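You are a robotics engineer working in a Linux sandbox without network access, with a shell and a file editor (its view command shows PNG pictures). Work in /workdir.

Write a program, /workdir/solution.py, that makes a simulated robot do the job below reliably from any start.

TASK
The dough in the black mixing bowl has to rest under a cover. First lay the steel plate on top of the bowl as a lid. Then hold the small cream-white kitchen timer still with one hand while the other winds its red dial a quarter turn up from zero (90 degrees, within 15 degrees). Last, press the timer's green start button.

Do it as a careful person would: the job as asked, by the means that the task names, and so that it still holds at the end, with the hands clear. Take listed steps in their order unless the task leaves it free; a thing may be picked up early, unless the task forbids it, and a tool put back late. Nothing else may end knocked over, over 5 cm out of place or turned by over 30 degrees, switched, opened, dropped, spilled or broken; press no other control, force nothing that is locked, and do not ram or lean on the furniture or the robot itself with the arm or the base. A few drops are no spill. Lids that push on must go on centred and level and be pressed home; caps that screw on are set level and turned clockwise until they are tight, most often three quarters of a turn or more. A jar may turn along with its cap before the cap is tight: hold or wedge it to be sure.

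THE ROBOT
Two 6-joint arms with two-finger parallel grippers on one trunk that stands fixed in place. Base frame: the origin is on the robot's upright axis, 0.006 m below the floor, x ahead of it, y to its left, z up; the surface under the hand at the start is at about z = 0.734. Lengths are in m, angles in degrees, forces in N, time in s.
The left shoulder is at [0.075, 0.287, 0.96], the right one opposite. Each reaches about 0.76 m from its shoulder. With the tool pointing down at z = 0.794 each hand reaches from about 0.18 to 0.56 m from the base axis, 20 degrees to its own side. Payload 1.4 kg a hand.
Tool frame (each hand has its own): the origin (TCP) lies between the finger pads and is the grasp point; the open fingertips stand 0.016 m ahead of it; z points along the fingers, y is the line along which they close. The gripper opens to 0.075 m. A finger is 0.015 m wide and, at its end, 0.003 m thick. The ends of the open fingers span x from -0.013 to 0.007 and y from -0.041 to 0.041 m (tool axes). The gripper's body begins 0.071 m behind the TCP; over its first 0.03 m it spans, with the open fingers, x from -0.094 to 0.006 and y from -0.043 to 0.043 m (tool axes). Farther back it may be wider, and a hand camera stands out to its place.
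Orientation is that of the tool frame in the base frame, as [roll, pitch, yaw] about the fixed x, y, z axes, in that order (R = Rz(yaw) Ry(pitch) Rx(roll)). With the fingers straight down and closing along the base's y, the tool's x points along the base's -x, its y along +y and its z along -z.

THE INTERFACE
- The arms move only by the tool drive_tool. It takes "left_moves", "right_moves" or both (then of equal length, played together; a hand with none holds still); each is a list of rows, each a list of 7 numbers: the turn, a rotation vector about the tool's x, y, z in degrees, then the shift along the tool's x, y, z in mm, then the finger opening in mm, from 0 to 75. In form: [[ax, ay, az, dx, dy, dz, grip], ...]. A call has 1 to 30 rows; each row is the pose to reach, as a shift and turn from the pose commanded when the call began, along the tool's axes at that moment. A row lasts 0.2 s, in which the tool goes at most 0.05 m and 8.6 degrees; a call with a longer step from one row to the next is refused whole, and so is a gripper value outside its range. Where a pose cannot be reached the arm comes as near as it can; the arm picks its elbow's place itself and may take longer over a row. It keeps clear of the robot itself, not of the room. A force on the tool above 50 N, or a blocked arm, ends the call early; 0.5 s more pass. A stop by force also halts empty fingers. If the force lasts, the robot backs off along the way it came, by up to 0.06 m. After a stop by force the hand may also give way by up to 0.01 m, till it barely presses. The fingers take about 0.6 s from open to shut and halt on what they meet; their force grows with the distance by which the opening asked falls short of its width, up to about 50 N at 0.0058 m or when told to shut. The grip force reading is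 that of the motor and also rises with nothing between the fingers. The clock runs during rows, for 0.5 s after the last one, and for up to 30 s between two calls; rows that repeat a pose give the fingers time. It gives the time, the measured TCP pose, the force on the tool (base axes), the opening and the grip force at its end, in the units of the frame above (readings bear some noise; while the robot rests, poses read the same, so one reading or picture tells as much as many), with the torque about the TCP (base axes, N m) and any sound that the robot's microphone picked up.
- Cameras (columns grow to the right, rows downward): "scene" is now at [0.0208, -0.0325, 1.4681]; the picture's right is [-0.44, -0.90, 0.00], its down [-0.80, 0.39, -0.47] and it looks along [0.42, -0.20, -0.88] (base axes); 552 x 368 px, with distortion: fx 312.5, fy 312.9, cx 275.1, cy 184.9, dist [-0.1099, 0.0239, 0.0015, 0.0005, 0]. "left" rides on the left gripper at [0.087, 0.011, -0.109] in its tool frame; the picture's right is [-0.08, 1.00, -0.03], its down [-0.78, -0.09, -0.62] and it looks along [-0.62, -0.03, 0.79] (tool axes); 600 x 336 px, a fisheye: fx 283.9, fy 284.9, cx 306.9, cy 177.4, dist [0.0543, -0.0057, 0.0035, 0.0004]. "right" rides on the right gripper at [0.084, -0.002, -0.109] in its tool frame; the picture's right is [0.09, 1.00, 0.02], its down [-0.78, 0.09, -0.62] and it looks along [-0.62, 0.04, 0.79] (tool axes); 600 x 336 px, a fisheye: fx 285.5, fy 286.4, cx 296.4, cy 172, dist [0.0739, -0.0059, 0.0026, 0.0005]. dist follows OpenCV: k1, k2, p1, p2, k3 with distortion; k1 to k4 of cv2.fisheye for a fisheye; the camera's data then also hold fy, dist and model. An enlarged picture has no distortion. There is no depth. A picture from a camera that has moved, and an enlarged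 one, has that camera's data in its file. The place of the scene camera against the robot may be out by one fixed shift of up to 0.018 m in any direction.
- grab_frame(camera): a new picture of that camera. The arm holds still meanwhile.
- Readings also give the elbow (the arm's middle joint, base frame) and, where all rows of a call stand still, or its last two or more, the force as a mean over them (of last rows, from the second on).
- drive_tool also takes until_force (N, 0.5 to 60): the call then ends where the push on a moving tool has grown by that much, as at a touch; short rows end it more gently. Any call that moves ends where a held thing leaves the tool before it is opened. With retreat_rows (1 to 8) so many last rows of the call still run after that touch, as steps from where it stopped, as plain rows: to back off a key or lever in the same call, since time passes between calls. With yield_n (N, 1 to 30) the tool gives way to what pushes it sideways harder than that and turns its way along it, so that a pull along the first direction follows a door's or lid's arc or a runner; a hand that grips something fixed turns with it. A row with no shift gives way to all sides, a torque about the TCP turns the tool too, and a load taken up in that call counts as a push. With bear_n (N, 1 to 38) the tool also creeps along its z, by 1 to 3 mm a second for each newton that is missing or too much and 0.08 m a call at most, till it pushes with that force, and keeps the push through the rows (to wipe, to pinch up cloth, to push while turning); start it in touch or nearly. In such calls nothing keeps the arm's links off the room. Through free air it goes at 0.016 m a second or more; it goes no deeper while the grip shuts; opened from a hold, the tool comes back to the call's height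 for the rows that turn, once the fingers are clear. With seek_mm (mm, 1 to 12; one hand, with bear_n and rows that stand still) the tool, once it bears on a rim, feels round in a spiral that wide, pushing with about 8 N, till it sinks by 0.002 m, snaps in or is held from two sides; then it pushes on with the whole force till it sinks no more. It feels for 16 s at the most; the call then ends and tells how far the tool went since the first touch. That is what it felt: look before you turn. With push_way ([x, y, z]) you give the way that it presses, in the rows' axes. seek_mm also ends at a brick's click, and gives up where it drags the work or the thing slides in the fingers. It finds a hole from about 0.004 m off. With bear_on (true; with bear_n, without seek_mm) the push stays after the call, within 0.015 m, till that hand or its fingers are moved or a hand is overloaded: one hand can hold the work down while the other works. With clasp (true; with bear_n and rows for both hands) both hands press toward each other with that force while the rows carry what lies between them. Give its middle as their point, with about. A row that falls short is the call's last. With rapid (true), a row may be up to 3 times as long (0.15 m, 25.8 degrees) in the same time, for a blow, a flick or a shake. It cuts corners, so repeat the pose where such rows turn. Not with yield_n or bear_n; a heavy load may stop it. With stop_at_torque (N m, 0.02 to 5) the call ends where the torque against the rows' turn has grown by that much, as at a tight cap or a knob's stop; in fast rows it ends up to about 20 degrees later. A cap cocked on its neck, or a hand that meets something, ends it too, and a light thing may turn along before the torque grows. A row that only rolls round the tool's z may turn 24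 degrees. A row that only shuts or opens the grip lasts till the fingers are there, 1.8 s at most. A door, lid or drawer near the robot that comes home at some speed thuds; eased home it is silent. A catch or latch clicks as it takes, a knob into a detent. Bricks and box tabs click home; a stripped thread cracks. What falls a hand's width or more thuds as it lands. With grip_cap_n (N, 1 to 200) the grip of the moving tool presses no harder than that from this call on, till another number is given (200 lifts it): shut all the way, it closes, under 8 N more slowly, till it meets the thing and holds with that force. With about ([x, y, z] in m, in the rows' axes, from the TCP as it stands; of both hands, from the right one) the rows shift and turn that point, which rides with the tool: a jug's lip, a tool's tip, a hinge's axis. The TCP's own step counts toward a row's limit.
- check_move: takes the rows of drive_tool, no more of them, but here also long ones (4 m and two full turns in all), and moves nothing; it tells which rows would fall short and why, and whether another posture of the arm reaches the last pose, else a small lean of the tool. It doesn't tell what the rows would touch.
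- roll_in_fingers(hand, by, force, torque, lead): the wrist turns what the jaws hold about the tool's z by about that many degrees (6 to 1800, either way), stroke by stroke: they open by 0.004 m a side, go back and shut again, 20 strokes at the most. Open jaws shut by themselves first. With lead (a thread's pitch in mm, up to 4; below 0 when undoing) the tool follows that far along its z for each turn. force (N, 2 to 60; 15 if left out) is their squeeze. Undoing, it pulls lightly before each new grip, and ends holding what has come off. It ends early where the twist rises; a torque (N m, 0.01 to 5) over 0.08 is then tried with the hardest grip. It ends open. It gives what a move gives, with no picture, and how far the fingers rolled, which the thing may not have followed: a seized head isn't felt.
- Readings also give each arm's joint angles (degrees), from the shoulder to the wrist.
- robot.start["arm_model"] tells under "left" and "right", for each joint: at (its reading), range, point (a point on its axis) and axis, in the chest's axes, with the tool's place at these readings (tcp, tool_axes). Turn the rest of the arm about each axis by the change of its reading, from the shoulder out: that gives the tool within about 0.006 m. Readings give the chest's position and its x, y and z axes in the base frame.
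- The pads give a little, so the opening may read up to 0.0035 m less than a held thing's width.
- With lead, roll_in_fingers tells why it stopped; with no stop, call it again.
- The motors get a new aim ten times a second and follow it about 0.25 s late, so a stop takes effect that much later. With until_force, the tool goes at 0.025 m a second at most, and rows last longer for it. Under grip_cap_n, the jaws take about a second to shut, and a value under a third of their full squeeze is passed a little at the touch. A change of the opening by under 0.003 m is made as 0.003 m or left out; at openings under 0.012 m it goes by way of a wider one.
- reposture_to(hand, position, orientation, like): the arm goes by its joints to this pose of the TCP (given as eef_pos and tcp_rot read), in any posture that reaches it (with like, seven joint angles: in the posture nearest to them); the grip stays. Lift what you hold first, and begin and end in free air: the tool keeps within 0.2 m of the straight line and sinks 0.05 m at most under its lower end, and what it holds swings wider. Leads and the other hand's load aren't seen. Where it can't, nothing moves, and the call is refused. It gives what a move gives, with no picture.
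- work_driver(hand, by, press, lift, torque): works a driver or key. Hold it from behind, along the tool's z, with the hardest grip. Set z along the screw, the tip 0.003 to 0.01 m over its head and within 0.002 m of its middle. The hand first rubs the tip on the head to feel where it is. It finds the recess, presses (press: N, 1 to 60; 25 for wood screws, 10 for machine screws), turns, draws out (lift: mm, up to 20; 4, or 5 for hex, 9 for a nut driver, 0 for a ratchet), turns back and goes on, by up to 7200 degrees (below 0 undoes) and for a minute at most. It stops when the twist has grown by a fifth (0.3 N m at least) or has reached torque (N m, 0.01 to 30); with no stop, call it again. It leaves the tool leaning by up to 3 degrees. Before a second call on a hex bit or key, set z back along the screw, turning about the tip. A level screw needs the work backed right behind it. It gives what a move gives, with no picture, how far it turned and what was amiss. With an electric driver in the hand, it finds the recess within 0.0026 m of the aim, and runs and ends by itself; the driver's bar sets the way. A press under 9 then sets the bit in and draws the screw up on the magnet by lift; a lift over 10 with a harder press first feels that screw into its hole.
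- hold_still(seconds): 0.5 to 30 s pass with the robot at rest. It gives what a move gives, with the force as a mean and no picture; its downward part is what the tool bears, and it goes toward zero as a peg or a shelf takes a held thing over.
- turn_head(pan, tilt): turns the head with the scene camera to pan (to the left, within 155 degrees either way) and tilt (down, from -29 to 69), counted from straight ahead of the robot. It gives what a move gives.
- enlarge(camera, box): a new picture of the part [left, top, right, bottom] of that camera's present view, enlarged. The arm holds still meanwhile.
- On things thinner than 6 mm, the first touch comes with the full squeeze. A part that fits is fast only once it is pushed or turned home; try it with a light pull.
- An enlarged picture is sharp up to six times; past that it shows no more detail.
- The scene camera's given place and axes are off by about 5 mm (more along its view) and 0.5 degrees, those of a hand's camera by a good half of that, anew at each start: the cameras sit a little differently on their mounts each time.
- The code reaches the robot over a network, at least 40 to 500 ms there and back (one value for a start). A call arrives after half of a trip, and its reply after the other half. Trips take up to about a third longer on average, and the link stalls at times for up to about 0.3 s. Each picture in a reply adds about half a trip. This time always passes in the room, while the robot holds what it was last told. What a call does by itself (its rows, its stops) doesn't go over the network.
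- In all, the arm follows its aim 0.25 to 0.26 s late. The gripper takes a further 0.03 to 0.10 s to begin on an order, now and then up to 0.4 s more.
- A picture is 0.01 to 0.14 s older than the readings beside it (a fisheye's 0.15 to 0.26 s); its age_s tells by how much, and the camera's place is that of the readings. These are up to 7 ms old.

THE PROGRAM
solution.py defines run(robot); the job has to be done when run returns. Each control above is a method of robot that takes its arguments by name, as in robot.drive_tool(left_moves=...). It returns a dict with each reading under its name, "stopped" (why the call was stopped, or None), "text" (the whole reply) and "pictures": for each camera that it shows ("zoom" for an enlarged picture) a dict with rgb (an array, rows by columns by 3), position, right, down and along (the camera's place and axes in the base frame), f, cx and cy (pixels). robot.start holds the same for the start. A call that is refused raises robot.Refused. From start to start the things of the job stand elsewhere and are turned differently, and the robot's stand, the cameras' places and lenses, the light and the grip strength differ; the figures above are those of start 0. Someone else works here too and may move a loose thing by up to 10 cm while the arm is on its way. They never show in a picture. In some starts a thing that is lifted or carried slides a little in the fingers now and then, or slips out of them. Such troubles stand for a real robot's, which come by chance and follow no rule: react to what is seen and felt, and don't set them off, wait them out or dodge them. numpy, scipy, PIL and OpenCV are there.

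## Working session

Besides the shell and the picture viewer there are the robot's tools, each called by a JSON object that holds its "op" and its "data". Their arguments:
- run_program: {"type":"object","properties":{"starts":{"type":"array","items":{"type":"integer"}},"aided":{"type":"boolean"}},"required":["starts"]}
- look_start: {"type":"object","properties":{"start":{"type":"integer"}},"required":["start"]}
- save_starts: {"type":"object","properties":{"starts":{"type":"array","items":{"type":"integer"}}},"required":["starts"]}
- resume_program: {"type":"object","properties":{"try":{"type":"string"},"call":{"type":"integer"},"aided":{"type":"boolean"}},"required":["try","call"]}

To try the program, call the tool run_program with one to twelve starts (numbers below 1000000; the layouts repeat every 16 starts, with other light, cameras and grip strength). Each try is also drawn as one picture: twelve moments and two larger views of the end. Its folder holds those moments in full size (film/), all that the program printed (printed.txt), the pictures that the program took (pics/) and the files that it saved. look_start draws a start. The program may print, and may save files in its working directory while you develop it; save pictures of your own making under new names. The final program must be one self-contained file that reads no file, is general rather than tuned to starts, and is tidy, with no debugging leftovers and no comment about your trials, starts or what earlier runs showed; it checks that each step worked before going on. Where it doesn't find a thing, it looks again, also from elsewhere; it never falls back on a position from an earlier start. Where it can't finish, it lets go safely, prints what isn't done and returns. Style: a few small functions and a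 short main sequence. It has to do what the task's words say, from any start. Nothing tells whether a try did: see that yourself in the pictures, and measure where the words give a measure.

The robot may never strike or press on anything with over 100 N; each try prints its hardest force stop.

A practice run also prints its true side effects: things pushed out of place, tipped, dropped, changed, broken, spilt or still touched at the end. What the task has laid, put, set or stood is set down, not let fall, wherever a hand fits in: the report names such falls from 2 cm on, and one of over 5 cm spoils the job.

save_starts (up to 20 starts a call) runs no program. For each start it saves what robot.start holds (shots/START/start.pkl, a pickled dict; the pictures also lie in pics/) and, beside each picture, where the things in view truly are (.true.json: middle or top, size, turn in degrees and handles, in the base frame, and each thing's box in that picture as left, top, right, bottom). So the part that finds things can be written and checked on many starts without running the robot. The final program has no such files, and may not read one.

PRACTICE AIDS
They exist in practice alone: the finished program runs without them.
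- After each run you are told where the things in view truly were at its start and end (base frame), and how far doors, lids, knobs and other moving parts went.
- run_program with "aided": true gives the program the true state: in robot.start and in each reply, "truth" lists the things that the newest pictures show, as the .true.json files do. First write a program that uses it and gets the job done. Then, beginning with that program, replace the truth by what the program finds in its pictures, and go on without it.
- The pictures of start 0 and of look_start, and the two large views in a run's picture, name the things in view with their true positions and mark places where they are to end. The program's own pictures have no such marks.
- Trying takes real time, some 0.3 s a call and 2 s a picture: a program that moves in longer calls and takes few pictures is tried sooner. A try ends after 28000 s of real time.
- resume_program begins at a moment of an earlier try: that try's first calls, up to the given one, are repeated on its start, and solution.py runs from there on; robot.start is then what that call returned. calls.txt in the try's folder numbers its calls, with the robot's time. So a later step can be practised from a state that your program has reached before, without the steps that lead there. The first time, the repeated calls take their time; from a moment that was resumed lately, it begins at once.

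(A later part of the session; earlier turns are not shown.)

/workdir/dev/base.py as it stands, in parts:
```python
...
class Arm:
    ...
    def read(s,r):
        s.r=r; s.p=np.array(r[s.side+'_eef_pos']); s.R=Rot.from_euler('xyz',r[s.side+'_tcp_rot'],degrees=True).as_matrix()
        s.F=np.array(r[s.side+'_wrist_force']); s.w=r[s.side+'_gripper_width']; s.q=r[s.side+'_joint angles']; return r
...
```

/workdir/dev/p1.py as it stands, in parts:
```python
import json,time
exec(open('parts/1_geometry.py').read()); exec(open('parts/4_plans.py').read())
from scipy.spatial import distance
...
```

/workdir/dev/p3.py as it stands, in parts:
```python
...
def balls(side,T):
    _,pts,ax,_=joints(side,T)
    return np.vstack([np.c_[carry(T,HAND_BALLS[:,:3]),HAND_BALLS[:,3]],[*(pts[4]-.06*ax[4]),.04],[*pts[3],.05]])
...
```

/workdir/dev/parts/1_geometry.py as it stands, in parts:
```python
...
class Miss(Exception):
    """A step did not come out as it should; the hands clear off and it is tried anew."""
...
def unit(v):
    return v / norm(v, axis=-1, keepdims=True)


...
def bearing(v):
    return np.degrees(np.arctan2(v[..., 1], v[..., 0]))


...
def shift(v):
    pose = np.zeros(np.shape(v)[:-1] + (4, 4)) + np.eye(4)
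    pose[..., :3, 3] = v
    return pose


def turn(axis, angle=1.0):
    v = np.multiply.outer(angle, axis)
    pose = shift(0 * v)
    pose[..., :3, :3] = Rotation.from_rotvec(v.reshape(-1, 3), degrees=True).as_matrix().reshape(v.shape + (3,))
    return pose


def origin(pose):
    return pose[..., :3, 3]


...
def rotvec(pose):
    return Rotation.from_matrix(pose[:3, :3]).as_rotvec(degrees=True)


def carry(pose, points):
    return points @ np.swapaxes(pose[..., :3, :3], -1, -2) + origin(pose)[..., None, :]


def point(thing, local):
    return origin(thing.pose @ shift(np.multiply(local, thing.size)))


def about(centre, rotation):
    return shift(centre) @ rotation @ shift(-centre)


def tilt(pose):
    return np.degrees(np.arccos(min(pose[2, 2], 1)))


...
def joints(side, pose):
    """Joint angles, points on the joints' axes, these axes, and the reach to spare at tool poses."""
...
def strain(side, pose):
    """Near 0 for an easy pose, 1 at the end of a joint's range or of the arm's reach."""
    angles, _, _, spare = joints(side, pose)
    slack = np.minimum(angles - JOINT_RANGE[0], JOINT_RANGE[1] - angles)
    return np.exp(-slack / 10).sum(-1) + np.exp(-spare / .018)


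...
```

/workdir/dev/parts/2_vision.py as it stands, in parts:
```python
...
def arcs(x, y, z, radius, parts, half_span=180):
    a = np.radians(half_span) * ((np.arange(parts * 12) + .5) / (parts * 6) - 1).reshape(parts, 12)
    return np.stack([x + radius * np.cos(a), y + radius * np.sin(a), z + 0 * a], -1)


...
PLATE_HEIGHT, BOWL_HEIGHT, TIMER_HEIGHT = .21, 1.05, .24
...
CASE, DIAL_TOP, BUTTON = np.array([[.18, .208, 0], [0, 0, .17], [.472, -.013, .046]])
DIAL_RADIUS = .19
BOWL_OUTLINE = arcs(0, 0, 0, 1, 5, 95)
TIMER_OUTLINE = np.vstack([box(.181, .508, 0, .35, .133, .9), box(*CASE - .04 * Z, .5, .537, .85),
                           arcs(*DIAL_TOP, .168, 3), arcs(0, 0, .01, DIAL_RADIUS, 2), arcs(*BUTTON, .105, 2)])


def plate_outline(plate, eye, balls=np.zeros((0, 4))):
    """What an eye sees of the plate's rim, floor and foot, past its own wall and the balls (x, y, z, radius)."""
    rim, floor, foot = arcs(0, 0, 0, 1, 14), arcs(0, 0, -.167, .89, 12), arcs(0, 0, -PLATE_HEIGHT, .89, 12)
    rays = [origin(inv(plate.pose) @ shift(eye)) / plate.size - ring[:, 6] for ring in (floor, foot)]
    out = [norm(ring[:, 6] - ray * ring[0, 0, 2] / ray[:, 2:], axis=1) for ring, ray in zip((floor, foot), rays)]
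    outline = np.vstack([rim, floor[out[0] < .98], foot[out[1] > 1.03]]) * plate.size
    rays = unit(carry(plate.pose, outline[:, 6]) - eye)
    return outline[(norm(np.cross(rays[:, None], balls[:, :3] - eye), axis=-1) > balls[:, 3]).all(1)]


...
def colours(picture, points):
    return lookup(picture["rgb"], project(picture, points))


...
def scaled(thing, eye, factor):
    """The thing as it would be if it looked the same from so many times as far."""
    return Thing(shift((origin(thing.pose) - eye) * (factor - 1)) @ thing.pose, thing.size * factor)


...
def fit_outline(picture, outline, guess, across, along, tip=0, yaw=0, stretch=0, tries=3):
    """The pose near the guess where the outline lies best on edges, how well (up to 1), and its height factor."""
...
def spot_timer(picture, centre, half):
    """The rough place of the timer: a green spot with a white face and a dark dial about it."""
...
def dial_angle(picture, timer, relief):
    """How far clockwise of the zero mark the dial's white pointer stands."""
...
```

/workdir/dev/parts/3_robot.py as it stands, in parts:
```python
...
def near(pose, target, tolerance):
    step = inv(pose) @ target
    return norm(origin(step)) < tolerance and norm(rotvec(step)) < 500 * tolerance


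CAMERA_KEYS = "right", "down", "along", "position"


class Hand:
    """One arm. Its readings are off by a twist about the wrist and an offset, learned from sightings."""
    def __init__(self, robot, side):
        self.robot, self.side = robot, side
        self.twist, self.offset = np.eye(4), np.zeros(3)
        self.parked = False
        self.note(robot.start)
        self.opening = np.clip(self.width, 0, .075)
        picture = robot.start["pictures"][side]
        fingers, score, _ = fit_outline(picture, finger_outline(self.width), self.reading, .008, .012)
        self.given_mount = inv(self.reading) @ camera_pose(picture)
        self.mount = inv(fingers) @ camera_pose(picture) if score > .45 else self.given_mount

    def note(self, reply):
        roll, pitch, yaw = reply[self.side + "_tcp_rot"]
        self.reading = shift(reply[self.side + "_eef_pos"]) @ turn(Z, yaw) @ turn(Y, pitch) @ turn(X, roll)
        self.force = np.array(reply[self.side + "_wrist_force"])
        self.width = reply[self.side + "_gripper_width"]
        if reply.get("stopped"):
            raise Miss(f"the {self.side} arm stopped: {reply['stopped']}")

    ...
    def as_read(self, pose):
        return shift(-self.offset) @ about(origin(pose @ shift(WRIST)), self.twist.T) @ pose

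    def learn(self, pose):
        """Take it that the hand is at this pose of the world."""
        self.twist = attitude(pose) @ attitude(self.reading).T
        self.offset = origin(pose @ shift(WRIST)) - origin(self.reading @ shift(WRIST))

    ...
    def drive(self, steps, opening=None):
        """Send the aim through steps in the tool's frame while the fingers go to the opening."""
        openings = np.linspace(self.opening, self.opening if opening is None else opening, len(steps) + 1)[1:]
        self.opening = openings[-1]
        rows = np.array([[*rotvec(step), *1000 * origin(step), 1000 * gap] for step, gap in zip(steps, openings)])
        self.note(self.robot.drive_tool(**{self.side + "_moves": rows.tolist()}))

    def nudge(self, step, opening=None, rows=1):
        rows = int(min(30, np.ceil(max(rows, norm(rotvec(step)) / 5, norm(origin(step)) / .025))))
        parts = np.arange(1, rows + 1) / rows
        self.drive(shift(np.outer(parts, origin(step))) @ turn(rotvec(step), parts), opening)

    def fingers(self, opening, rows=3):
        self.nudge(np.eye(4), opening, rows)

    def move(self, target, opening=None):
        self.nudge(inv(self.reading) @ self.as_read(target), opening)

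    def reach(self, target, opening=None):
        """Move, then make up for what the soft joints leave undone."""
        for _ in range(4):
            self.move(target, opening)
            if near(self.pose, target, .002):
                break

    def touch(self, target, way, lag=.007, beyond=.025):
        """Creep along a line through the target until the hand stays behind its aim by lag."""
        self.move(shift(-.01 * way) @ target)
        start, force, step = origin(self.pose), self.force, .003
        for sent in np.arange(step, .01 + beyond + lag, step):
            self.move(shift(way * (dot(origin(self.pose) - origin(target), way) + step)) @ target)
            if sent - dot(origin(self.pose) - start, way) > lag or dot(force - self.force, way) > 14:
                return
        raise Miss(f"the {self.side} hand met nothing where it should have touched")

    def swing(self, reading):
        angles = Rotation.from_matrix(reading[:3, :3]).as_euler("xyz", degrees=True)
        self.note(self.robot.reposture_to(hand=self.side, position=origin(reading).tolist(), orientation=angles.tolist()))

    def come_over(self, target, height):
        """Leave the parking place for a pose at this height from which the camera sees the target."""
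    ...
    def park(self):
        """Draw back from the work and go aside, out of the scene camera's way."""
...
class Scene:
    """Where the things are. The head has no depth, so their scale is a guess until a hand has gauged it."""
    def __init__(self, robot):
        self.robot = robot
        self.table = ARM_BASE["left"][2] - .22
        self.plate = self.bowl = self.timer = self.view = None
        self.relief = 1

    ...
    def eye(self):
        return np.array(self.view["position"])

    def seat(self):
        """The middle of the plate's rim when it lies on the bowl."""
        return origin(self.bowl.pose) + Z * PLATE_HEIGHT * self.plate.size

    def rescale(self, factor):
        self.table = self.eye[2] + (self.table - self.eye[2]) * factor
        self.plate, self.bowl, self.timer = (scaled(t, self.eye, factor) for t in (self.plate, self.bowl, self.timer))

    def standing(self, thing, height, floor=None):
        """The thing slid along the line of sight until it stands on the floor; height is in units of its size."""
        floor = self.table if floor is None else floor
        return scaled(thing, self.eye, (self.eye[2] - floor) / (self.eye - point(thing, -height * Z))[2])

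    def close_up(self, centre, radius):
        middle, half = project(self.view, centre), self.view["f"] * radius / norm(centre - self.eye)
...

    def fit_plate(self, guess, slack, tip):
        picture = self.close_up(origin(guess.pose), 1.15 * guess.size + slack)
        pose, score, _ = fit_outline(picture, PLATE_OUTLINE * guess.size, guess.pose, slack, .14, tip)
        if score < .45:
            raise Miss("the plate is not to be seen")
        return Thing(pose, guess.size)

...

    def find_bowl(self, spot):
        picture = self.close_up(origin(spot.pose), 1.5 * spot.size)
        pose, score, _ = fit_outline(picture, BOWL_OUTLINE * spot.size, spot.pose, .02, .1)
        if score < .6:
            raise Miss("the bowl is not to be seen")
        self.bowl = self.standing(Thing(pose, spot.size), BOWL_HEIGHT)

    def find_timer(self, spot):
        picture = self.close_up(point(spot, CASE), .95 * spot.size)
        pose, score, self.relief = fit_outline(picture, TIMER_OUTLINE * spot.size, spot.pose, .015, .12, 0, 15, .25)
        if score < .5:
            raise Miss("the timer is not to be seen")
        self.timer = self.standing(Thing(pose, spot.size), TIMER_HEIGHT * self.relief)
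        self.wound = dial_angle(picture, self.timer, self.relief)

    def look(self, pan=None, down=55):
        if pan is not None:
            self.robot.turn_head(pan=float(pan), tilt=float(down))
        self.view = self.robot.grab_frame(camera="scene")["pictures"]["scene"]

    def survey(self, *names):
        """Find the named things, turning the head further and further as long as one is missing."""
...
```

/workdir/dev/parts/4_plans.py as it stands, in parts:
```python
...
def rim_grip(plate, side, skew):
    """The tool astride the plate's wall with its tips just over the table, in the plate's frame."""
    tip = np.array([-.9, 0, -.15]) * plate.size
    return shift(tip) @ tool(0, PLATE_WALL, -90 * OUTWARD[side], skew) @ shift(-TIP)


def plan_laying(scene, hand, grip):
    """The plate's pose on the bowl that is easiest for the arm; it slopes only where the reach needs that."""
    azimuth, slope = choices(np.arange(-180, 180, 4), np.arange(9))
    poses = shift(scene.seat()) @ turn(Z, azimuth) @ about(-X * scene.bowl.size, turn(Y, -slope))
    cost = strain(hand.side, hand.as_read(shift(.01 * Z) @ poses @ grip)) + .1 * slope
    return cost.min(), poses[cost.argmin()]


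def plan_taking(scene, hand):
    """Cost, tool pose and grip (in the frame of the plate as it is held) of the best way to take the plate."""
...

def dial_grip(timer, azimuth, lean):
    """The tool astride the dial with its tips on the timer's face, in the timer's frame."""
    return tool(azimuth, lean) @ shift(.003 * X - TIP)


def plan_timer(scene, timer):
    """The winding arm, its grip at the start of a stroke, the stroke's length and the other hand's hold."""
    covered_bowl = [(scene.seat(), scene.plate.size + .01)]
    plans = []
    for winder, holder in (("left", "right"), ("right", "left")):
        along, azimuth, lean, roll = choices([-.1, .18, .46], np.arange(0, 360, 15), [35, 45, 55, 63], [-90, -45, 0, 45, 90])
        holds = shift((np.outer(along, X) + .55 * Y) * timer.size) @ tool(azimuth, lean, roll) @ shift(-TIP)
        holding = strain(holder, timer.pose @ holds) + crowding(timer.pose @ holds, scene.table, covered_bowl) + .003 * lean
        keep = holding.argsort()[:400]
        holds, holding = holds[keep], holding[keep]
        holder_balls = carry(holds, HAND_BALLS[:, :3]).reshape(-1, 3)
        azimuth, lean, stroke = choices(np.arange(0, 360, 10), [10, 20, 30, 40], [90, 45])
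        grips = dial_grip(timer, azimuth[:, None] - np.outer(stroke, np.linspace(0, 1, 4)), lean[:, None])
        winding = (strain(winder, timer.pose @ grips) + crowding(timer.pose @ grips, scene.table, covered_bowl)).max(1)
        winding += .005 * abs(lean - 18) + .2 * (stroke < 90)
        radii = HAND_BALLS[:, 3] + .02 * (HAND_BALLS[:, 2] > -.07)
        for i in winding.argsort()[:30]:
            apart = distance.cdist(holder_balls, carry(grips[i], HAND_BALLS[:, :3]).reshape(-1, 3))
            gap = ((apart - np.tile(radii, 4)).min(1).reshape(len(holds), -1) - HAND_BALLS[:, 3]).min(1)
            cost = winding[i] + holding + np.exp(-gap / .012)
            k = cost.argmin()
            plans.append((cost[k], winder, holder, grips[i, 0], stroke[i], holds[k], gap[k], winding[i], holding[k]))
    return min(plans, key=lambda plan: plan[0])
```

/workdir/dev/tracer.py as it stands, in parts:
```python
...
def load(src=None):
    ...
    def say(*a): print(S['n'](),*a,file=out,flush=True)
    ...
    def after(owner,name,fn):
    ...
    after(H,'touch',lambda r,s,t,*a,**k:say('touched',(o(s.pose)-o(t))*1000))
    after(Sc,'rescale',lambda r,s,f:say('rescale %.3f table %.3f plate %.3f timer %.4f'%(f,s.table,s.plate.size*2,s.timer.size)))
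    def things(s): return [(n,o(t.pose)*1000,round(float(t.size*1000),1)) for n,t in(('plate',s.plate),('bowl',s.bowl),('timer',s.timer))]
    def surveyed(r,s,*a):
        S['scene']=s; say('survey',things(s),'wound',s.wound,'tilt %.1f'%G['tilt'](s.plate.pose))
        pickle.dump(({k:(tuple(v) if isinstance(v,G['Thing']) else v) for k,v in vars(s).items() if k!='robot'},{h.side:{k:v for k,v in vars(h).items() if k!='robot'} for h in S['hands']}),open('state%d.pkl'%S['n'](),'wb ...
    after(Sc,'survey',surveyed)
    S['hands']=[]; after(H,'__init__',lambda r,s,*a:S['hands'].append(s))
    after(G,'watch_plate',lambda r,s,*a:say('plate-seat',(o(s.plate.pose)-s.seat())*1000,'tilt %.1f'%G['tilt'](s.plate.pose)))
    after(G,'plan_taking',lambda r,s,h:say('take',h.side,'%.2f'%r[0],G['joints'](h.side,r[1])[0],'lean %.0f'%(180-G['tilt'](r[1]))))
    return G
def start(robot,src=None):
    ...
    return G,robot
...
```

View /workdir/pics/a.png

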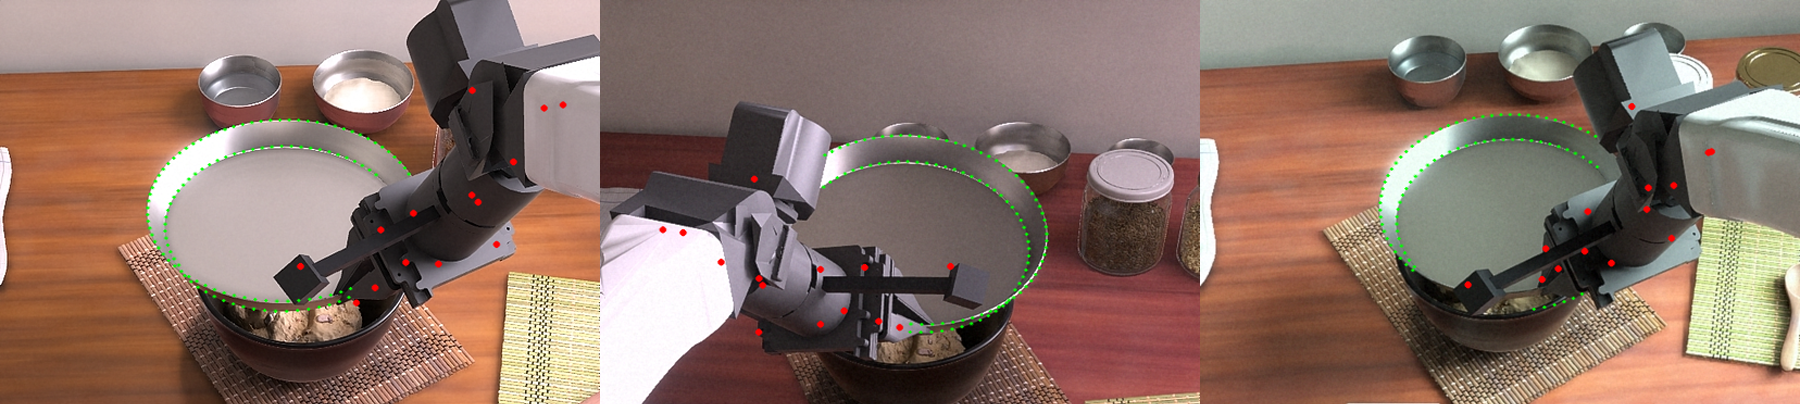

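```bash
cd /workdir/dev/parts && python - <<'E'
s=open('3_robot.py').read()
a=s.index('    def fit_plate'); b=s.index('    def find_bowl')
s=s[:a]+'''    def fit_plate(self, guess, across, along, tip, balls=NO_BALLS):
        picture = self.close_up(origin(guess.pose), 1.15 * guess.size + across)
        pose, score, _ = fit_outline(picture, plate_outline(guess, self.eye, balls), guess.pose, across, along, tip)
        if score < .42:
            raise Miss("the plate is not to be seen")
        return Thing(pose, guess.size)

    def find_plate(self, spot):
        if self.plate is None:
            self.plate = self.standing(self.fit_plate(spot, .025, .14, 0), PLATE_HEIGHT)
        else:
            self.plate = scaled(self.fit_plate(spot, .025, .14, 25), self.eye, self.plate.size / spot.size)

'''+s[b:]
s=s.replace('''        self.bowl = self.standing(Thing(pose, spot.size), BOWL_HEIGHT)
''','''        self.bowl = self.standing(Thing(pose, spot.size), BOWL_HEIGHT)
        self.black = np.median(self.bowl_wall(picture))

    def bowl_wall(self, picture):
        return colours(picture, carry(self.bowl.pose, BOWL_WALL * self.bowl.size)).max(-1)

    def bowl_in_place(self):
        """Whether the bowl's near wall, which shows under the plate, is still where it was."""
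        wall = self.bowl_wall(self.close_up(origin(self.bowl.pose), 1.5 * self.bowl.size))
        return np.mean(wall < 1.5 * self.black + 15) > .8
''')
s=s.replace("self.plate = self.bowl = self.timer = self.view = None\n        self.relief = 1","self.view = self.plate = self.bowl = self.black = self.timer = self.relief = self.wound = None")
s=s.replace('''    def learn(self, pose):''','''    def balls(self):
        _, points, axes, _ = joints(self.side, self.pose)
        hand = np.c_[carry(self.pose, HAND_BALLS[:, :3]), HAND_BALLS[:, 3]]
        return np.vstack([hand, [*points[3], .05], [*points[4] - .06 * axes[4], .04]])

    def learn(self, pose):''')
s=s.replace('''    def swing(self''','''    def press(self, force):
        """From a touch, aim so far on that the joints' springs push the tips straight down with this much more force."""
        _, points, axes, _ = joints(self.side, self.reading)
        levers = np.cross(axes, origin(self.reading @ shift(TIP)) - points)
        gives = np.degrees(levers @ (-force * Z) / JOINT_STIFFNESS)
        turns = [about(centre, turn(axis, give)) for centre, axis, give in zip(points, axes, gives)]
        step = np.linalg.multi_dot([inv(self.reading), *turns, self.reading])
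        self.pressing = self.pressing @ step
        self.nudge(step, rows=6)

    def let_go(self):
        """Ease off what the hand presses or holds and draw back along the fingers."""
        if not self.at_work:
            return
        ease, self.pressing, self.at_work = inv(self.pressing), np.eye(4), False
        if norm(origin(ease)):
            self.nudge(ease, rows=4)
        elif self.width > self.opening + .001:
            self.fingers(min(.075, self.width + .015), 6)
        self.nudge(shift(-.06 * Z), rows=5)

    def swing(self''')
s=s.replace('''        self.parked = False
        self.note(robot.start)''','''        self.pressing, self.parked, self.at_work = np.eye(4), False, False
        self.note(robot.start)''')
s=s.replace('''        self.twist, self.offset = np.eye(4), np.zeros(3)
        rise''','''        self.let_go()
        self.twist, self.offset = np.eye(4), np.zeros(3)
        rise''')
s=s.replace('''    def touch(self''','''    def home_in(self, target, sight, opening, tolerance):
        """Go to target() and look with sight(self), over again until the camera finds the hand there."""
        self.at_work = True
        for _ in range(4):
            self.reach(target(), opening)
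            sight(self)
            if near(self.pose, target(), tolerance):
                return
        raise Miss(f"the {self.side} hand does not come to its place")

    def touch(self''')
s=s.replace('''    def look(self, pan=None''','''    def sight_plate(self, hand):
        """Place the hand by its view of the plate; the scale is that at which both cameras agree on its height."""
        picture, plate = hand.picture(), self.plate
        camera = picture["position"]
        seen, score, _ = fit_outline(picture, plate_outline(plate, camera), plate.pose, .11, .1, 9, tries=5)
        if score < .35:
            raise Miss("the plate is not where it was")
        factor = (self.eye - camera)[2] / (self.eye - origin(plate.pose @ inv(seen) @ shift(camera)))[2]
        self.rescale(factor)
        hand.learn(self.plate.pose @ inv(scaled(Thing(seen, 1), camera, factor).pose) @ hand.pose)
        if norm(hand.offset) > LARGEST_OFFSET:
            raise Miss("the plate has been moved")

    def sight_timer(self, hand):
        """Place the hand by its view of the timer, and read the dial."""
        picture, timer = hand.picture(), self.timer
        camera, outline = picture["position"], TIMER_OUTLINE * timer.size * [1, 1, self.relief]
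        spot = spot_timer(picture, point(timer, BUTTON), .16)
        guesses = [scaled(guess, camera, timer.size / guess.size).pose for guess in (timer, spot) if guess]
        fits = [fit_outline(picture, outline, guess, .012, .18 * norm(origin(guess) - camera), 10, 15) for guess in guesses]
        seen, score, _ = max(fits, key=lambda fit: fit[1])
        if score < .4:
            raise Miss("the timer is not where it was")
        self.wound = dial_angle(picture, Thing(seen, timer.size), self.relief)
        hand.learn(timer.pose @ inv(seen) @ hand.pose)
        if norm(hand.offset) > LARGEST_OFFSET or norm(rotvec(hand.twist)) > 15:
            raise Miss("the timer has been moved")

    def look(self, pan=None''')
s=s.replace('CAMERA_KEYS = "right", "down", "along", "position"\n','CAMERA_KEYS = "right", "down", "along", "position"\nLARGEST_OFFSET = .06\n')
open('3_robot.py','w').write(s)
s=open('2_vision.py').read()
s=s.replace('balls=np.zeros((0, 4))','balls=NO_BALLS').replace("BOWL_OUTLINE = arcs(0, 0, 0, 1, 5, 95)\n","BOWL_OUTLINE = arcs(0, 0, 0, 1, 5, 95)\nBOWL_WALL = np.vstack(arcs(0, 0, -.55, -.8, 4, 65))\nNO_BALLS = np.zeros((0, 4))\n")
open('2_vision.py','w').write(s)
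s=open('4_plans.py').read()
s=s.replace("[-.9, 0, -.15]","[-.91, 0, -.12]").replace("skew) @ shift(-TIP)","skew) @ shift(.008 * X - TIP)")
s=s.replace('''    cost = strain(hand.side, hand.as_read(shift(.01 * Z) @ poses @ grip)) + .1 * slope
''','''    aside = norm(np.cross(origin(poses @ grip @ shift(WRIST)) - scene.eye, unit(scene.seat() - scene.eye)), axis=-1)
    cost = strain(hand.side, hand.as_read(poses @ grip)) + .12 * slope + 3 * np.maximum(0, .17 - aside)
''').replace("that is easiest for the arm; it slopes only where the reach needs that.","that is easy for the arm and leaves it in view; it slopes only for more reach.")
s=s.replace("winding += .005 * abs(lean - 18) + .2 * (stroke < 90)","winding += .005 * abs(lean - 18) + .2 * (stroke < 90) + .3 * grips[:, 0, 0, 1]**8")
s=s.replace(", holds[k], gap[k], winding[i], holding[k]))",", holds[k]))").replace("dial_grip(timer, azimuth","dial_grip(azimuth")
open('4_plans.py','w').write(s)
E
cat > 5_plate.py <<'E'
# ---------------------------------------------------------------- the plate

def take_plate(scene, hand):
    """Pinch the plate's wall; gives the grip."""
    hand.come_over(plan_taking(scene, hand)[1], ARM_BASE[hand.side][2] + .02)
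    scene.sight_plate(hand)
    hand.move(plan_taking(scene, hand)[1] @ shift([.03, 0, -.09]), .075)
    scene.sight_plate(hand)
    _, target, grip = plan_taking(scene, hand)
    on_plate = inv(scene.plate.pose) @ target
    hand.home_in(lambda: scene.plate.pose @ on_plate @ shift([.01, 0, -.04]), scene.sight_plate, .05, .008)
    target = scene.plate.pose @ on_plate
    hand.reach(target @ shift(-.026 * Z), .026)
    if origin(scene.plate.pose)[2] < scene.table + .04:
        hand.touch(target @ shift(-.005 * Z), target[:3, 2])
    else:
        hand.reach(target)
    hand.fingers(0, 8)
    hand.fingers(0)
    if not .001 < hand.width < .008:
        raise Miss("the fingers did not close on the plate's wall")
    return inv(target @ inv(grip)) @ hand.pose


def watch_plate(scene, hand, grip, resting=False):
    """The pose of the plate in the hand: its height from the arm or from the bowl under it, the rest from the head."""
    if hand.width < .001:
        raise Miss("the plate has slipped out of the fingers")
    guess = hand.pose @ inv(grip)
    height = scene.seat()[2] if resting else origin(guess)[2]
    seen = scene.fit_plate(Thing(guess, scene.plate.size), .05, .012, 12, hand.balls())
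    height += resting * scene.bowl.size * np.radians(tilt(seen.pose))
    return scene.standing(seen, 0, height).pose


def at_height(pose, height):
    return shift(Z * (height - origin(pose)[2])) @ pose


def seat_plate(scene, hand, grip):
    """Carry the plate over the bowl and lower it, over again until it rests on the middle."""
    hand.reach(shift(.05 * Z) @ hand.pose)
    lifted = watch_plate(scene, hand, grip)
    grip = inv(lifted) @ hand.pose
    level = shift(origin(lifted)) @ turn(Z, bearing(lifted[:3, 0]))
    hand.reach(at_height(level, scene.seat()[2] + .045) @ grip)
    hand.reach(shift(.045 * Z) @ plan_laying(scene, hand, grip)[1] @ shift(-.015 * X) @ grip)
    hand.learn(watch_plate(scene, hand, grip) @ grip)
    if not scene.bowl_in_place():
        raise Miss("the bowl has been moved")
    for tolerance in .005, .006, .009, .013:
        target = plan_laying(scene, hand, grip)[1] @ grip
        hand.reach(shift(.02 * Z) @ target)
        hand.touch(target, -Z, .01, .035)
        resting = watch_plate(scene, hand, grip, resting=True)
        hand.learn(resting @ grip)
        if norm((origin(resting) - scene.seat())[:2]) < tolerance:
            return
        hand.move(shift(.025 * Z) @ hand.pose)
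    raise Miss("the plate does not come to the middle of the bowl")


def cover_bowl(scene, hands):
    hand = min(hands.values(), key=lambda h: plan_taking(scene, h)[0])
    grip = take_plate(scene, hand)
    taken, errors = hand.pose, (hand.twist, hand.offset)
    try:
        seat_plate(scene, hand, grip)
    except (Miss, hand.robot.Refused):
        if hand.width > .001:
            hand.twist, hand.offset = errors
            for pose in hand.pose, taken:
                hand.reach(at_height(pose, scene.seat()[2] + .045))
            hand.reach(shift(.025 * Z) @ taken)
            hand.touch(taken, -Z, .01)
        raise


def bowl_covered(scene):
    scene.survey("plate", "timer")
    plate = scene.standing(scene.plate, 0, scene.seat()[2])
    off = norm(origin(plate.pose) - scene.seat())
    if off > 2 * plate.size:
        scene.survey("bowl")
    return off < .016 and abs(plate.size / scene.plate.size - 1) < .05 and tilt(plate.pose) < 5 and scene.bowl_in_place()


E
cat > 6_timer.py <<'E'
# ---------------------------------------------------------------- the timer

def hold_timer(scene, hand, hold):
    hand.home_in(lambda: shift(.025 * Z) @ scene.timer.pose @ hold @ shift(-.025 * Z), scene.sight_timer, .075, .008)
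    target = scene.timer.pose @ hold
    hand.fingers(0, 4)
    hand.reach(shift(.018 * Z) @ target)
    hand.touch(target, -Z)
    hand.press(6)


def grip_dial(scene, hand, grip):
    target, width = scene.timer.pose @ grip, 2 * DIAL_RADIUS * scene.timer.size
    hand.reach(shift(.02 * Z) @ target, width + .013)
    hand.touch(target, -Z)
    if origin(hand.pose)[2] > origin(target)[2] + .01:
        raise Miss("a finger has come down on the dial")
    hand.move(shift(.009 * Z) @ hand.pose)
    hand.fingers(width - .014, 4)
    hand.fingers(width - .014)
    if abs(hand.width - width + .003) > .007:
        raise Miss("the fingers did not close on the dial")


def turn_dial(scene, hand, angle):
    axis = inv(hand.pose) @ scene.timer.pose
    hand.drive(about(origin(axis) * (1 - Y), turn(-axis[:3, 2], np.linspace(0, angle, 19)[1:])))


def wind_timer(scene, hands):
    _, winder, holder, grip, stroke, hold = plan_timer(scene, scene.timer)
    winder, holder = hands[winder], hands[holder]
    for hand, pose in (holder, hold), (winder, grip):
        hand.come_over(scene.timer.pose @ pose, scene.table + .19)
        hand.fingers(.075)
        scene.sight_timer(hand)
    hold_timer(scene, holder, hold)
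    for _ in range(5):
        winder.home_in(lambda: shift(.04 * Z) @ scene.timer.pose @ grip, scene.sight_timer, .06, .005)
        if abs(scene.wound - 90) < 7:
            return
        grip_dial(scene, winder, grip)
        winder.picture(); scene.close_up(origin(scene.timer.pose), .15) # DEV
        turn_dial(scene, winder, np.clip(90 - scene.wound, -20, stroke + 8))
        winder.picture(); scene.close_up(origin(scene.timer.pose), .15) # DEV
        winder.fingers(winder.width + .014, 4)
        winder.move(shift(.04 * Z) @ winder.pose)


E
cat > 7_main.py <<'E'
def run(robot):
    hands = {side: Hand(robot, side) for side in ARM_BASE}
    scene = Scene(robot)
    for hand in hands.values():
        hand.park()
    scene.survey("plate", "bowl", "timer")
    cover_bowl(scene, hands)
    for hand in hands.values():
        hand.park()
    print(bowl_covered(scene))
E
cd ..; python - <<'E'
s=open('tracer.py').read()
s=s.replace("say('plate-seat',(o(s.plate.pose)-s.seat())*1000,'tilt %.1f'%G['tilt'](s.plate.pose)))","say('plate-seat',(o(r)-s.seat())*1000,'tilt %.1f'%G['tilt'](r)))\n    after(Sc,'bowl_wall',lambda r,s,*a:say('wall',np.percentile(r,[10,50,80,100])))\n    after(G,'dial_angle',lambda r,*a:say('dial',r))\n    after(G,'plan_laying',lambda r,*a:traceback.extract_stack()[-3].name=='seat_plate' and say('lay %.2f az %.0f slope %.0f'%(r[0],G['bearing'](r[1][:3,0]),G['tilt'](r[1]))))\n    after(G,'plan_timer',lambda r,s,t:say('plan %.2f'%r[0],r[1],r[4],*['az %.0f lean %.0f'%(G['bearing']((t.pose@p)[:3,2]),180-G['tilt'](p)) for p in(r[3],r[5])],G['joints'](r[2],t.pose@r[5])[0]))")
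s=s.replace("return [(n,o(t.pose)*1000,round(float(t.size*1000),1)) for","return ' '.join(f'{n} {o(t.pose)*1000} {t.size*1000:.1f}' for").replace("('timer',s.timer))]","('timer',s.timer)))")
open('tracer.py','w').write(s)
E
```

```text
(no output)
```

{"op": "run_program", "data": {"starts": [5,14], "aided": true}}

```text
start 5: the program crashed; ended at 70 s after 57 calls; force stops 0; side effects: thali is still touched; picture: runs/009_start5/film.png
truly, at the start (base frame, m): steel plate middle [0.395, -0.244, 0.743], turned 100.0 degrees; mixing bowl middle [0.676, -0.08, 0.781], turned -94.0 degrees; kitchen timer middle [0.358, 0.037, 0.742], turned -164.0 degrees; timer dial middle [0.368, 0.058, 0.761], turned to 0.0 degrees (shut 0.0, open 180.0); timer start button middle [0.329, 0.048, 0.756], slid to -0.0 (shut 0.0, open 0.002); bamboo mat strip middle [0.51, -0.39, 0.735], turned to -0.1 degrees (shut -10.0, open 270.0); bamboo mat strip middle [0.51, -0.39, 0.733], turned to 0.0 degrees (shut -100.0, open 100.0); bamboo mat strip middle [0.55, -0.401, 0.735], turned to 0.1 degrees (shut -100.0, open 100.0); small wooden spoon middle [0.588, -0.354, 0.742], turned -58.0 degrees; bamboo mat strip middle [0.591, -0.412, 0.735], turned to 0.0 degrees (shut -100.0, open 100.0); onion dough middle [0.675, -0.072, 0.765]; bamboo mat strip middle [0.633, -0.424, 0.735], turned to 0.0 degrees (shut -100.0, open 100.0); bamboo mat strip middle [0.681, 0.005, 0.733], turned to 0.0 degrees (shut -100.0, open 100.0); bamboo mat strip middle [0.684, 0.006, 0.735], turned to -0.2 degrees (shut -10.0, open 270.0); bamboo mat strip middle [0.672, -0.435, 0.735], turned to -0.0 degrees (shut -100.0, open 100.0); bamboo mat middle [0.719, -0.073, 0.733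], turned -94.0 degrees
truly, at the end (base frame, m): steel plate middle [0.666, -0.078, 0.84], turned 69.0 degrees; mixing bowl middle [0.676, -0.08, 0.781], turned -94.0 degrees; kitchen timer middle [0.358, 0.037, 0.742], turned -164.0 degrees; timer dial middle [0.368, 0.058, 0.761], turned to 0.0 degrees (shut 0.0, open 180.0); timer start button middle [0.329, 0.048, 0.756], slid to -0.0 (shut 0.0, open 0.002); onion dough middle [0.675, -0.072, 0.765]; bamboo mat middle [0.719, -0.073, 0.733], turned -94.0 degrees; bamboo mat strip middle [0.719, -0.068, 0.735], turned to 0.1 degrees (shut -100.0, open 100.0); bamboo mat strip middle [0.699, -0.033, 0.733], turned to -0.0 degrees (shut -100.0, open 100.0); bamboo mat strip middle [0.737, -0.104, 0.735], turned to 0.0 degrees (shut -100.0, open 100.0); bamboo mat strip middle [0.702, -0.032, 0.735], turned to 0.2 degrees (shut -100.0, open 100.0); bamboo mat strip middle [0.738, -0.113, 0.733], turned to 0.0 degrees (shut -100.0, open 100.0); bamboo mat strip middle [0.681, 0.005, 0.733], turned to -0.0 degrees (shut -100.0, open 100.0); bamboo mat strip middle [0.755, -0.142, 0.735], turned to -0.0 degrees (shut -100.0, open 100.0); bamboo mat strip middle [0.684, 0.006, 0.735], turned to -0.2 degrees (shut -10.0, open 270.0); bamboo mat strip middle [0.756, -0.151, 0.733], turned to -0.0 degrees (shut -100.0, open 100.0)
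truly, parts that move: timer dial turns from 0 (shut) to 180 (open) degrees: 0 at the start, 0 to 0 on the way, 0 at the end; timer start button slides from 0 (shut) to 2 (open) mm: -0 at the start, -0 to -0 on the way, -0 at the end; bamboo mat strip turns from -10 (shut) to 270 (open) degrees: -0.1 at the start, -0.1 to -0.1 on the way, -0.1 at the end; bamboo mat strip turns from -100 (shut) to 100 (open) degrees: 0 at the start, 0 to 0 on the way, 0 at the end; bamboo mat strip turns from -100 (shut) to 100 (open) degrees: 0.1 at the start, 0.1 to 0.1 on the way, 0.1 at the end; bamboo mat strip turns from -100 (shut) to 100 (open) degrees: 0 at the start, 0 to 0 on the way, 0 at the end; bamboo mat strip turns from -100 (shut) to 100 (open) degrees: 0 at the start, 0 to 0 on the way, 0 at the end; bamboo mat strip turns from -100 (shut) to 100 (open) degrees: 0 at the start, 0 to 0 on the way, -0 at the end
Traceback (most recent call last):
  File "solution.py", line 5, in run
    G['run'](robot)
    ~~~~~~~~^^^^^^^
  File "/workdir/dev/parts/7_main.py", line 7, in run
    cover_bowl(scene, hands)
    ~~~~~~~~~~^^^^^^^^^^^^^^
  File "/workdir/dev/parts/5_plate.py", line 68, in cover_bowl
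    seat_plate(scene, hand, grip)
    ~~~~~~~~~~^^^^^^^^^^^^^^^^^^^
  File "/workdir/dev/parts/5_plate.py", line 55, in seat_plate
    resting = watch_plate(scene, hand, grip, resting=True)
  File "/workdir/dev/tracer.py", line 21, in g
    fn(r,*a,**k); return r
    ~~^^^^^^^^^^
TypeError: load.<locals>.<lambda>() got an unexpected keyword argument 'resting'

start 14: the program crashed; ended at 75 s after 58 calls; force stops 0; side effects: thali is still touched; picture: runs/009_start14/film.png
truly, at the start (base frame, m): steel plate middle [0.428, -0.187, 0.818], turned 106.0 degrees; mixing bowl middle [0.789, 0.064, 0.859], turned -94.0 degrees; kitchen timer middle [0.488, 0.122, 0.817], turned 48.0 degrees; timer dial middle [0.491, 0.098, 0.836], turned to 0.0 degrees (shut 0.0, open 180.0); timer start button middle [0.52, 0.128, 0.831], slid to -0.0 (shut 0.0, open 0.002); bamboo mat strip middle [0.584, -0.291, 0.81], turned to -0.1 degrees (shut -10.0, open 270.0); bamboo mat strip middle [0.584, -0.291, 0.807], turned to -0.0 degrees (shut -100.0, open 100.0); bamboo mat strip middle [0.626, -0.285, 0.81], turned to 0.2 degrees (shut -100.0, open 100.0)
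truly, at the end (base frame, m): steel plate middle [0.794, 0.061, 0.937], turned 165.0 degrees; mixing bowl middle [0.789, 0.064, 0.859], turned -93.0 degrees; kitchen timer middle [0.488, 0.122, 0.817], turned 48.0 degrees; timer dial middle [0.491, 0.098, 0.836], turned to 0.0 degrees (shut 0.0, open 180.0); timer start button middle [0.52, 0.128, 0.831], slid to -0.0 (shut 0.0, open 0.002); bamboo mat strip middle [0.813, 0.114, 0.807], turned to -0.0 degrees (shut -100.0, open 100.0); bamboo mat strip middle [0.816, 0.115, 0.81], turned to 0.2 degrees (shut -100.0, open 100.0); bamboo mat strip middle [0.835, 0.076, 0.81], turned to 0.1 degrees (shut -100.0, open 100.0); bamboo mat middle [0.834, 0.071, 0.807], turned -94.0 degrees; bamboo mat strip middle [0.794, 0.155, 0.807], turned to -0.0 degrees (shut -100.0, open 100.0); bamboo mat strip middle [0.797, 0.156, 0.81], turned to -0.2 degrees (shut -10.0, open 270.0); bamboo mat strip middle [0.853, 0.038, 0.81], turned to 0.0 degrees (shut -100.0, open 100.0); bamboo mat strip middle [0.854, 0.028, 0.807], turned to 0.0 degrees (shut -100.0, open 100.0); bamboo mat strip middle [0.873, -0.003, 0.81], turned to -0.0 degrees (shut -100.0, open 100.0); bamboo mat strip middle [0.874, -0.013, 0.807], turned to -0.0 degrees (shut -100.0, open 100.0); small wooden spoon middle [0.739, -0.248, 0.818], turned -69.0 degrees
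truly, parts that move: timer dial turns from 0 (shut) to 180 (open) degrees: 0 at the start, 0 to 0 on the way, 0 at the end; timer start button slides from 0 (shut) to 2 (open) mm: -0 at the start, -0 to -0 on the way, -0 at the end; bamboo mat strip turns from -10 (shut) to 270 (open) degrees: -0.1 at the start, -0.1 to -0.1 on the way, -0.1 at the end; bamboo mat strip turns from -100 (shut) to 100 (open) degrees: -0 at the start, -0 to -0 on the way, -0 at the end; bamboo mat strip turns from -100 (shut) to 100 (open) degrees: 0.2 at the start, 0.2 to 0.2 on the way, 0.2 at the end; bamboo mat strip turns from -100 (shut) to 100 (open) degrees: -0 at the start, -0 to -0 on the way, -0 at the end; bamboo mat strip turns from -100 (shut) to 100 (open) degrees: -0 at the start, -0 to -0 on the way, -0 at the end; bamboo mat strip turns from -100 (shut) to 100 (open) degrees: 0 at the start, 0 to 0 on the way, 0 at the end
Traceback (most recent call last):
  File "solution.py", line 5, in run
    G['run'](robot)
    ~~~~~~~~^^^^^^^
  File "/workdir/dev/parts/7_main.py", line 7, in run
    cover_bowl(scene, hands)
    ~~~~~~~~~~^^^^^^^^^^^^^^
  File "/workdir/dev/parts/5_plate.py", line 68, in cover_bowl
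    seat_plate(scene, hand, grip)
    ~~~~~~~~~~^^^^^^^^^^^^^^^^^^^
  File "/workdir/dev/parts/5_plate.py", line 55, in seat_plate
    resting = watch_plate(scene, hand, grip, resting=True)
  File "/workdir/dev/tracer.py", line 21, in g
    fn(r,*a,**k); return r
    ~~^^^^^^^^^^
TypeError: load.<locals>.<lambda>() got an unexpected keyword argument 'resting'
```

```bash
cd /workdir && python - <<'E'
s=open('dev/tracer.py').read()
s=s.replace("            fn(r,*a,**k); return r","            try: fn(r,*a)\n            except Exception as e: say('tracer',name,e)\n            return r")
open('dev/tracer.py','w').write(s)
E
grep -n "tracer'" dev/tracer.py; ls dev/parts
cat > solution.py <<'E'
import sys,traceback; sys.path.insert(0,'/workdir/dev')
import tracer
def run(robot):
    G,robot=tracer.start(robot)
    try: G['run'](robot)
    except Exception as e: G['say'](traceback.format_exc()); print('CRASH',repr(e))
E
awk '$1>=16 && $1<=48' runs/009_start5/trace.txt; echo;  awk '$1>=12' runs/009_start14/trace.txt
```

```text
22:            except Exception as e: say('tracer',name,e)
1_geometry.py
2_vision.py
3_robot.py
4_plans.py
5_plate.py
6_timer.py
7_main.py
16    reach r [ 321.3 -347.8  795.8] F [-4.1  3.2  2.7] w 49.8  
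17 fit 26 q 0.52 k 1.00 d [ 0.9  0.2 -1.7] [0.1 0.1 0. ] tilt 0.1
17 rescale 1.003 table 0.736 plate 0.219 timer 0.0892
17 learn right [-27.1   5.5  14.5] [-4.  -5.1 -0. ]
18    reach r [ 334.2 -347.8  783.2] F [-3.   1.1  0.2] w 25.7  
19    touch r [ 341.7 -343.5  774.2] F [ 0.2 -0.9  2.3] w 25.7  
20    touch r [ 337.3 -340.9  770. ] F [-0.8 -0.4  2.2] w 25.7  
21    touch r [ 338.4 -338.9  767.7] F [-0.1 -0.8  1.6] w 25.7  
22    touch r [ 338.8 -338.   765.2] F [-0.6  0.6  2.5] w 25.7  
23    touch r [ 339.2 -337.1  763.5] F [-0.1  0.1  3. ] w 25.7  
24    touch r [ 339.6 -337.1  763.5] F [-2.2  0.2  5.2] w 25.7  
25    touch r [ 339.6 -337.2  763.1] F [-3.4 -2.2  7.4] w 25.7  
26    touch r [ 339.6 -337.1  763. ] F [-3.6 -3.6  8.7] w 25.7  
26 touched [ 0.3  0.8 -1.3]
27    fingers r [ 344.7 -333.3  757.7] F [-3.6 -0.2  6.1] w 2.5  
28    fingers r [ 344.7 -333.5  757.7] F [-1.6  1.3  4.7] w 2.5  
29    reach r [ 335.5 -331.8  793.8] F [-1.4 -0.3 -4.6] w 2.5  
30    reach r [ 343.4 -336.   806.4] F [ 2.3 -1.9 -4.8] w 2.5  
31    reach r [ 345.6 -334.7  807.6] F [ 1.8 -2.8 -4. ] w 2.5  
32 fit 25 q 0.70 k 1.00 d [13.6 -4.4 -0.4] [ 2.1 -2.1  0. ] tilt 2.6
32 plate-seat [-270.2 -176.2  -46.1] tilt 2.6
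33    reach r [ 342.6 -335.5  903.6] F [ 0.1  0.3 -4.3] w 2.5  
34    reach r [ 345.7 -335.2  904.9] F [-2.   0.9 -3.2] w 2.5  
34 lay 0.25 az 28 slope 0
35    reach r [ 560.7 -119.2  910. ] F [ 5.6  0.4 -0.9] w 2.5  
36    reach r [ 565.  -117.7  900.9] F [ 1.9  0.3 -0.4] w 2.5  
37    reach r [ 568.9 -115.8  901.4] F [ 6.3  0.2 -0.2] w 2.5  
38    reach r [ 566.2 -117.1  897.2] F [-3.   0.1 -2.9] w 2.5  
39 fit 18 q 0.64 k 1.00 d [10.6 22.   6.9] [1.7 1.5 0. ] tilt 2.4
39 plate-seat [ 5.1 13.3 38.2] tilt 2.4
39 learn right [-4.9 22.4 14.9] [-2.3 -3.6 -0. ]
40 wall [36.2 53.3 68.2 71.2]
40 lay 0.14 az 36 slope 0
41    reach r [ 586.7 -119.3  889.3] F [-4.4 -0.2 -1.5] w 2.5  
42    reach r [ 588.4 -121.   880.9] F [ 2.4  0.5 -0.4] w 2.5  
43    reach r [ 585.2 -123.7  874.1] F [-6.6 -0.7 -1.1] w 2.5  
44    reach r [ 584.4 -122.8  875.3] F [ 4.9  0.1 -1. ] w 2.5  
45    touch r [ 586.4 -123.3  870.9] F [3.6 0.9 0. ] w 2.5  
46    touch r [ 585.4 -123.1  868.6] F [ 1.7  0.4 -1.1] w 2.5  
47    touch r [ 584.6 -123.5  866.3] F [-4.9 -1.3 -1.8] w 2.5  
48    touch r [ 586.4 -122.6  863.8] F [ 7.   0.5 -0.8] w 2.5  

12 fit 24 q 0.64 k 1.00 d [ 3.5  1.2 -0.5] [-0.4  0.9 -0. ] tilt 1.0
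12 rescale 0.997 table 0.807 plate 0.231 timer 0.0908
12 learn left [-17.6 -13.4   9.5] [ 0.1 -4.7 -0. ]
12 take left 2.52 [-39.4  43.5  93.3  18.  -29.1 -79.2] lean 38
13    reach l [352.9 -80.4 863.2] F [ 0.1  0.  -0.2] w 50.1  
14    reach l [356.6 -83.2 866.8] F [1.2 0.8 0.6] w 50.1  
15 fit 24 q 0.57 k 1.00 d [-1.5 -2.3  1.7] [ 0.1 -0.5  0. ] tilt 0.5
15 rescale 0.998 table 0.808 plate 0.231 timer 0.0907
15 learn left [-15.3 -10.6   8.3] [-0.  -4.2 -0. ]
16    reach l [360.8 -84.9 851.6] F [-7.3  4.6  1.8] w 26.0  
17    reach l [364.6 -87.8 855.3] F [-1.6  1.1  0.1] w 26.0  
18    reach l [365.5 -87.8 855.2] F [-1.2  0.1  1.1] w 26.0  
19    reach l [364.5 -86.  852.9] F [0.3 0.4 2.4] w 26.0  
20    touch l [361.4 -92.  844. ] F [ 3.6 -1.9  1.2] w 26.0  
21    touch l [361.3 -92.6 838.5] F [0.3 0.3 1.1] w 26.0  
22    touch l [364.3 -97.4 839.8] F [-3.8  2.8  0.5] w 26.0  
23    touch l [363.2 -98.7 837. ] F [0.  2.2 0.5] w 26.0  
24    touch l [362.9 -99.7 834. ] F [-6.5  6.1  2.2] w 26.0  
25    touch l [363.  -99.9 834. ] F [-4.7  4.4  4.1] w 26.0  
26    touch l [ 364.  -102.5  834.4] F [1.5 2.6 2.4] w 26.0  
27    touch l [ 363.9 -102.5  834.1] F [-0.8  3.7  5.1] w 26.0  
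28    touch l [ 363.8 -102.5  833.9] F [-0.1  4.8  5.2] w 26.0  
28 touched [ 0.8 -3.5 -2.1]
29    fingers l [ 363.5 -108.3  830. ] F [-1.   0.7  2.8] w 5.6  
30    fingers l [ 362.7 -109.   829.9] F [ 0.7 -0.9  2.8] w 5.6  
31    reach l [352.  -97.2 844.1] F [ 1.4 -1.1 -6.2] w 5.3  
32    reach l [ 361.  -106.3  878.6] F [ 0.3  0.  -4. ] w 5.3  
33    reach l [ 363.2 -109.8  881.2] F [-3.2  1.1 -3.5] w 5.3  
34 fit 21 q 0.73 k 1.00 d [10.5  3.4  1. ] [-2.7 -0.8 -0. ] tilt 2.4
34 plate-seat [-348.4 -248.   -50. ] tilt 2.4
35    reach l [ 358.7 -104.7  977.5] F [-4.8  5.2 -6. ] w 5.3  
36    reach l [ 363.4 -108.9  994.3] F [-10.2   6.5  -5.2] w 5.3  
37    reach l [ 364.3 -111.6  981.5] F [-2.   2.2 -2.3] w 5.3  
38    reach l [ 364.8 -110.6  978.6] F [-3.8  3.3 -3.5] w 5.3  
38 lay 3.36 az 4 slope 8
39    reach l [636.8  16.  970. ] F [-9.6  2.9 -3.6] w 5.3 {'left hand out of reach, approached as far as the arm can': 'row 13 (row 13: the arm is stretched; short by 0.004 m and 0.0 degrees)'} 
40    reach l [642.8  19.8 974. ] F [-2.7 -0.3 -2.4] w 5.3 {'left hand out of reach, approached as far as the arm can': 'row 1 (row 1: the arm is stretched; short by 0.01 m and 1.0 degrees)'} 
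41    reach l [647.4  25.6 971.8] F [-2.6 -0.5 -2.2] w 5.3 {'left hand out of reach, approached as far as the arm can': 'row 1 (row 1: the arm is stretched; short by 0.009 m and 1.0 degrees)'} 
42    reach l [652.2  29.5 975.5] F [-5.2  0.1 -0.5] w 5.3 {'left hand out of reach, approached as far as the arm can': 'row 1 (row 1: the arm is stretched; short by 0.018 m and 3.0 degrees)'} 
43 fit 14 q 0.68 k 1.00 d [10.8 -9.6 -5.8] [2.4 2.6 0. ] tilt 5.0
43 plate-seat [-26.7 -24.   54. ] tilt 5.0
43 learn left [ -8.1 -24.9  20.4] [ 2.3 -1.7 -0.1]
44 wall [24.5 30.2 46.  54.8]
44 lay 2.12 az 4 slope 8
45    reach l [681.8  38.5 946. ] F [11.9 -3.4 -0.1] w 5.3  
46    reach l [680.7  39.4 944.7] F [16.3 -3.5 -1.3] w 5.3  
47    reach l [679.7  40.4 946.5] F [15.2 -4.  -1.7] w 5.3  
48    reach l [682.2  41.1 962.6] F [-1.1  0.8 -2.8] w 5.3  
49    touch l [684.2  38.2 955.6] F [ 8.2 -2.4 -1.1] w 5.3  
50    touch l [681.8  39.5 949.4] F [-11.3   2.5  -2.1] w 5.3  
51    touch l [682.7  38.5 944.5] F [ 9.9 -2.2 -0.2] w 5.3  
52    touch l [682.5  37.2 942.4] F [16.7 -3.9  0.6] w 5.3  
53    touch l [680.7  38.5 941.8] F [10.2 -2.8 -1.1] w 5.3  
54    touch l [678.8  40.5 941.7] F [-16.9   4.2  -3.2] w 5.3  
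55    touch l [681.7  40.1 942. ] F [-17.6   3.3  -2.6] w 5.3  
56    touch l [683.6  39.5 942.6] F [-14.7   3.9  -2.7] w 5.3  
57    touch l [687.2  36.9 942.3] F [14.4 -2.9  0.8] w 5.3  
57 touched [ 5.8 -2.3  9. ]
58 fit 13 q 0.67 k 1.00 d [-13.6   3.2   0. ] [-2.  -0.7  0. ] tilt 10.6
```

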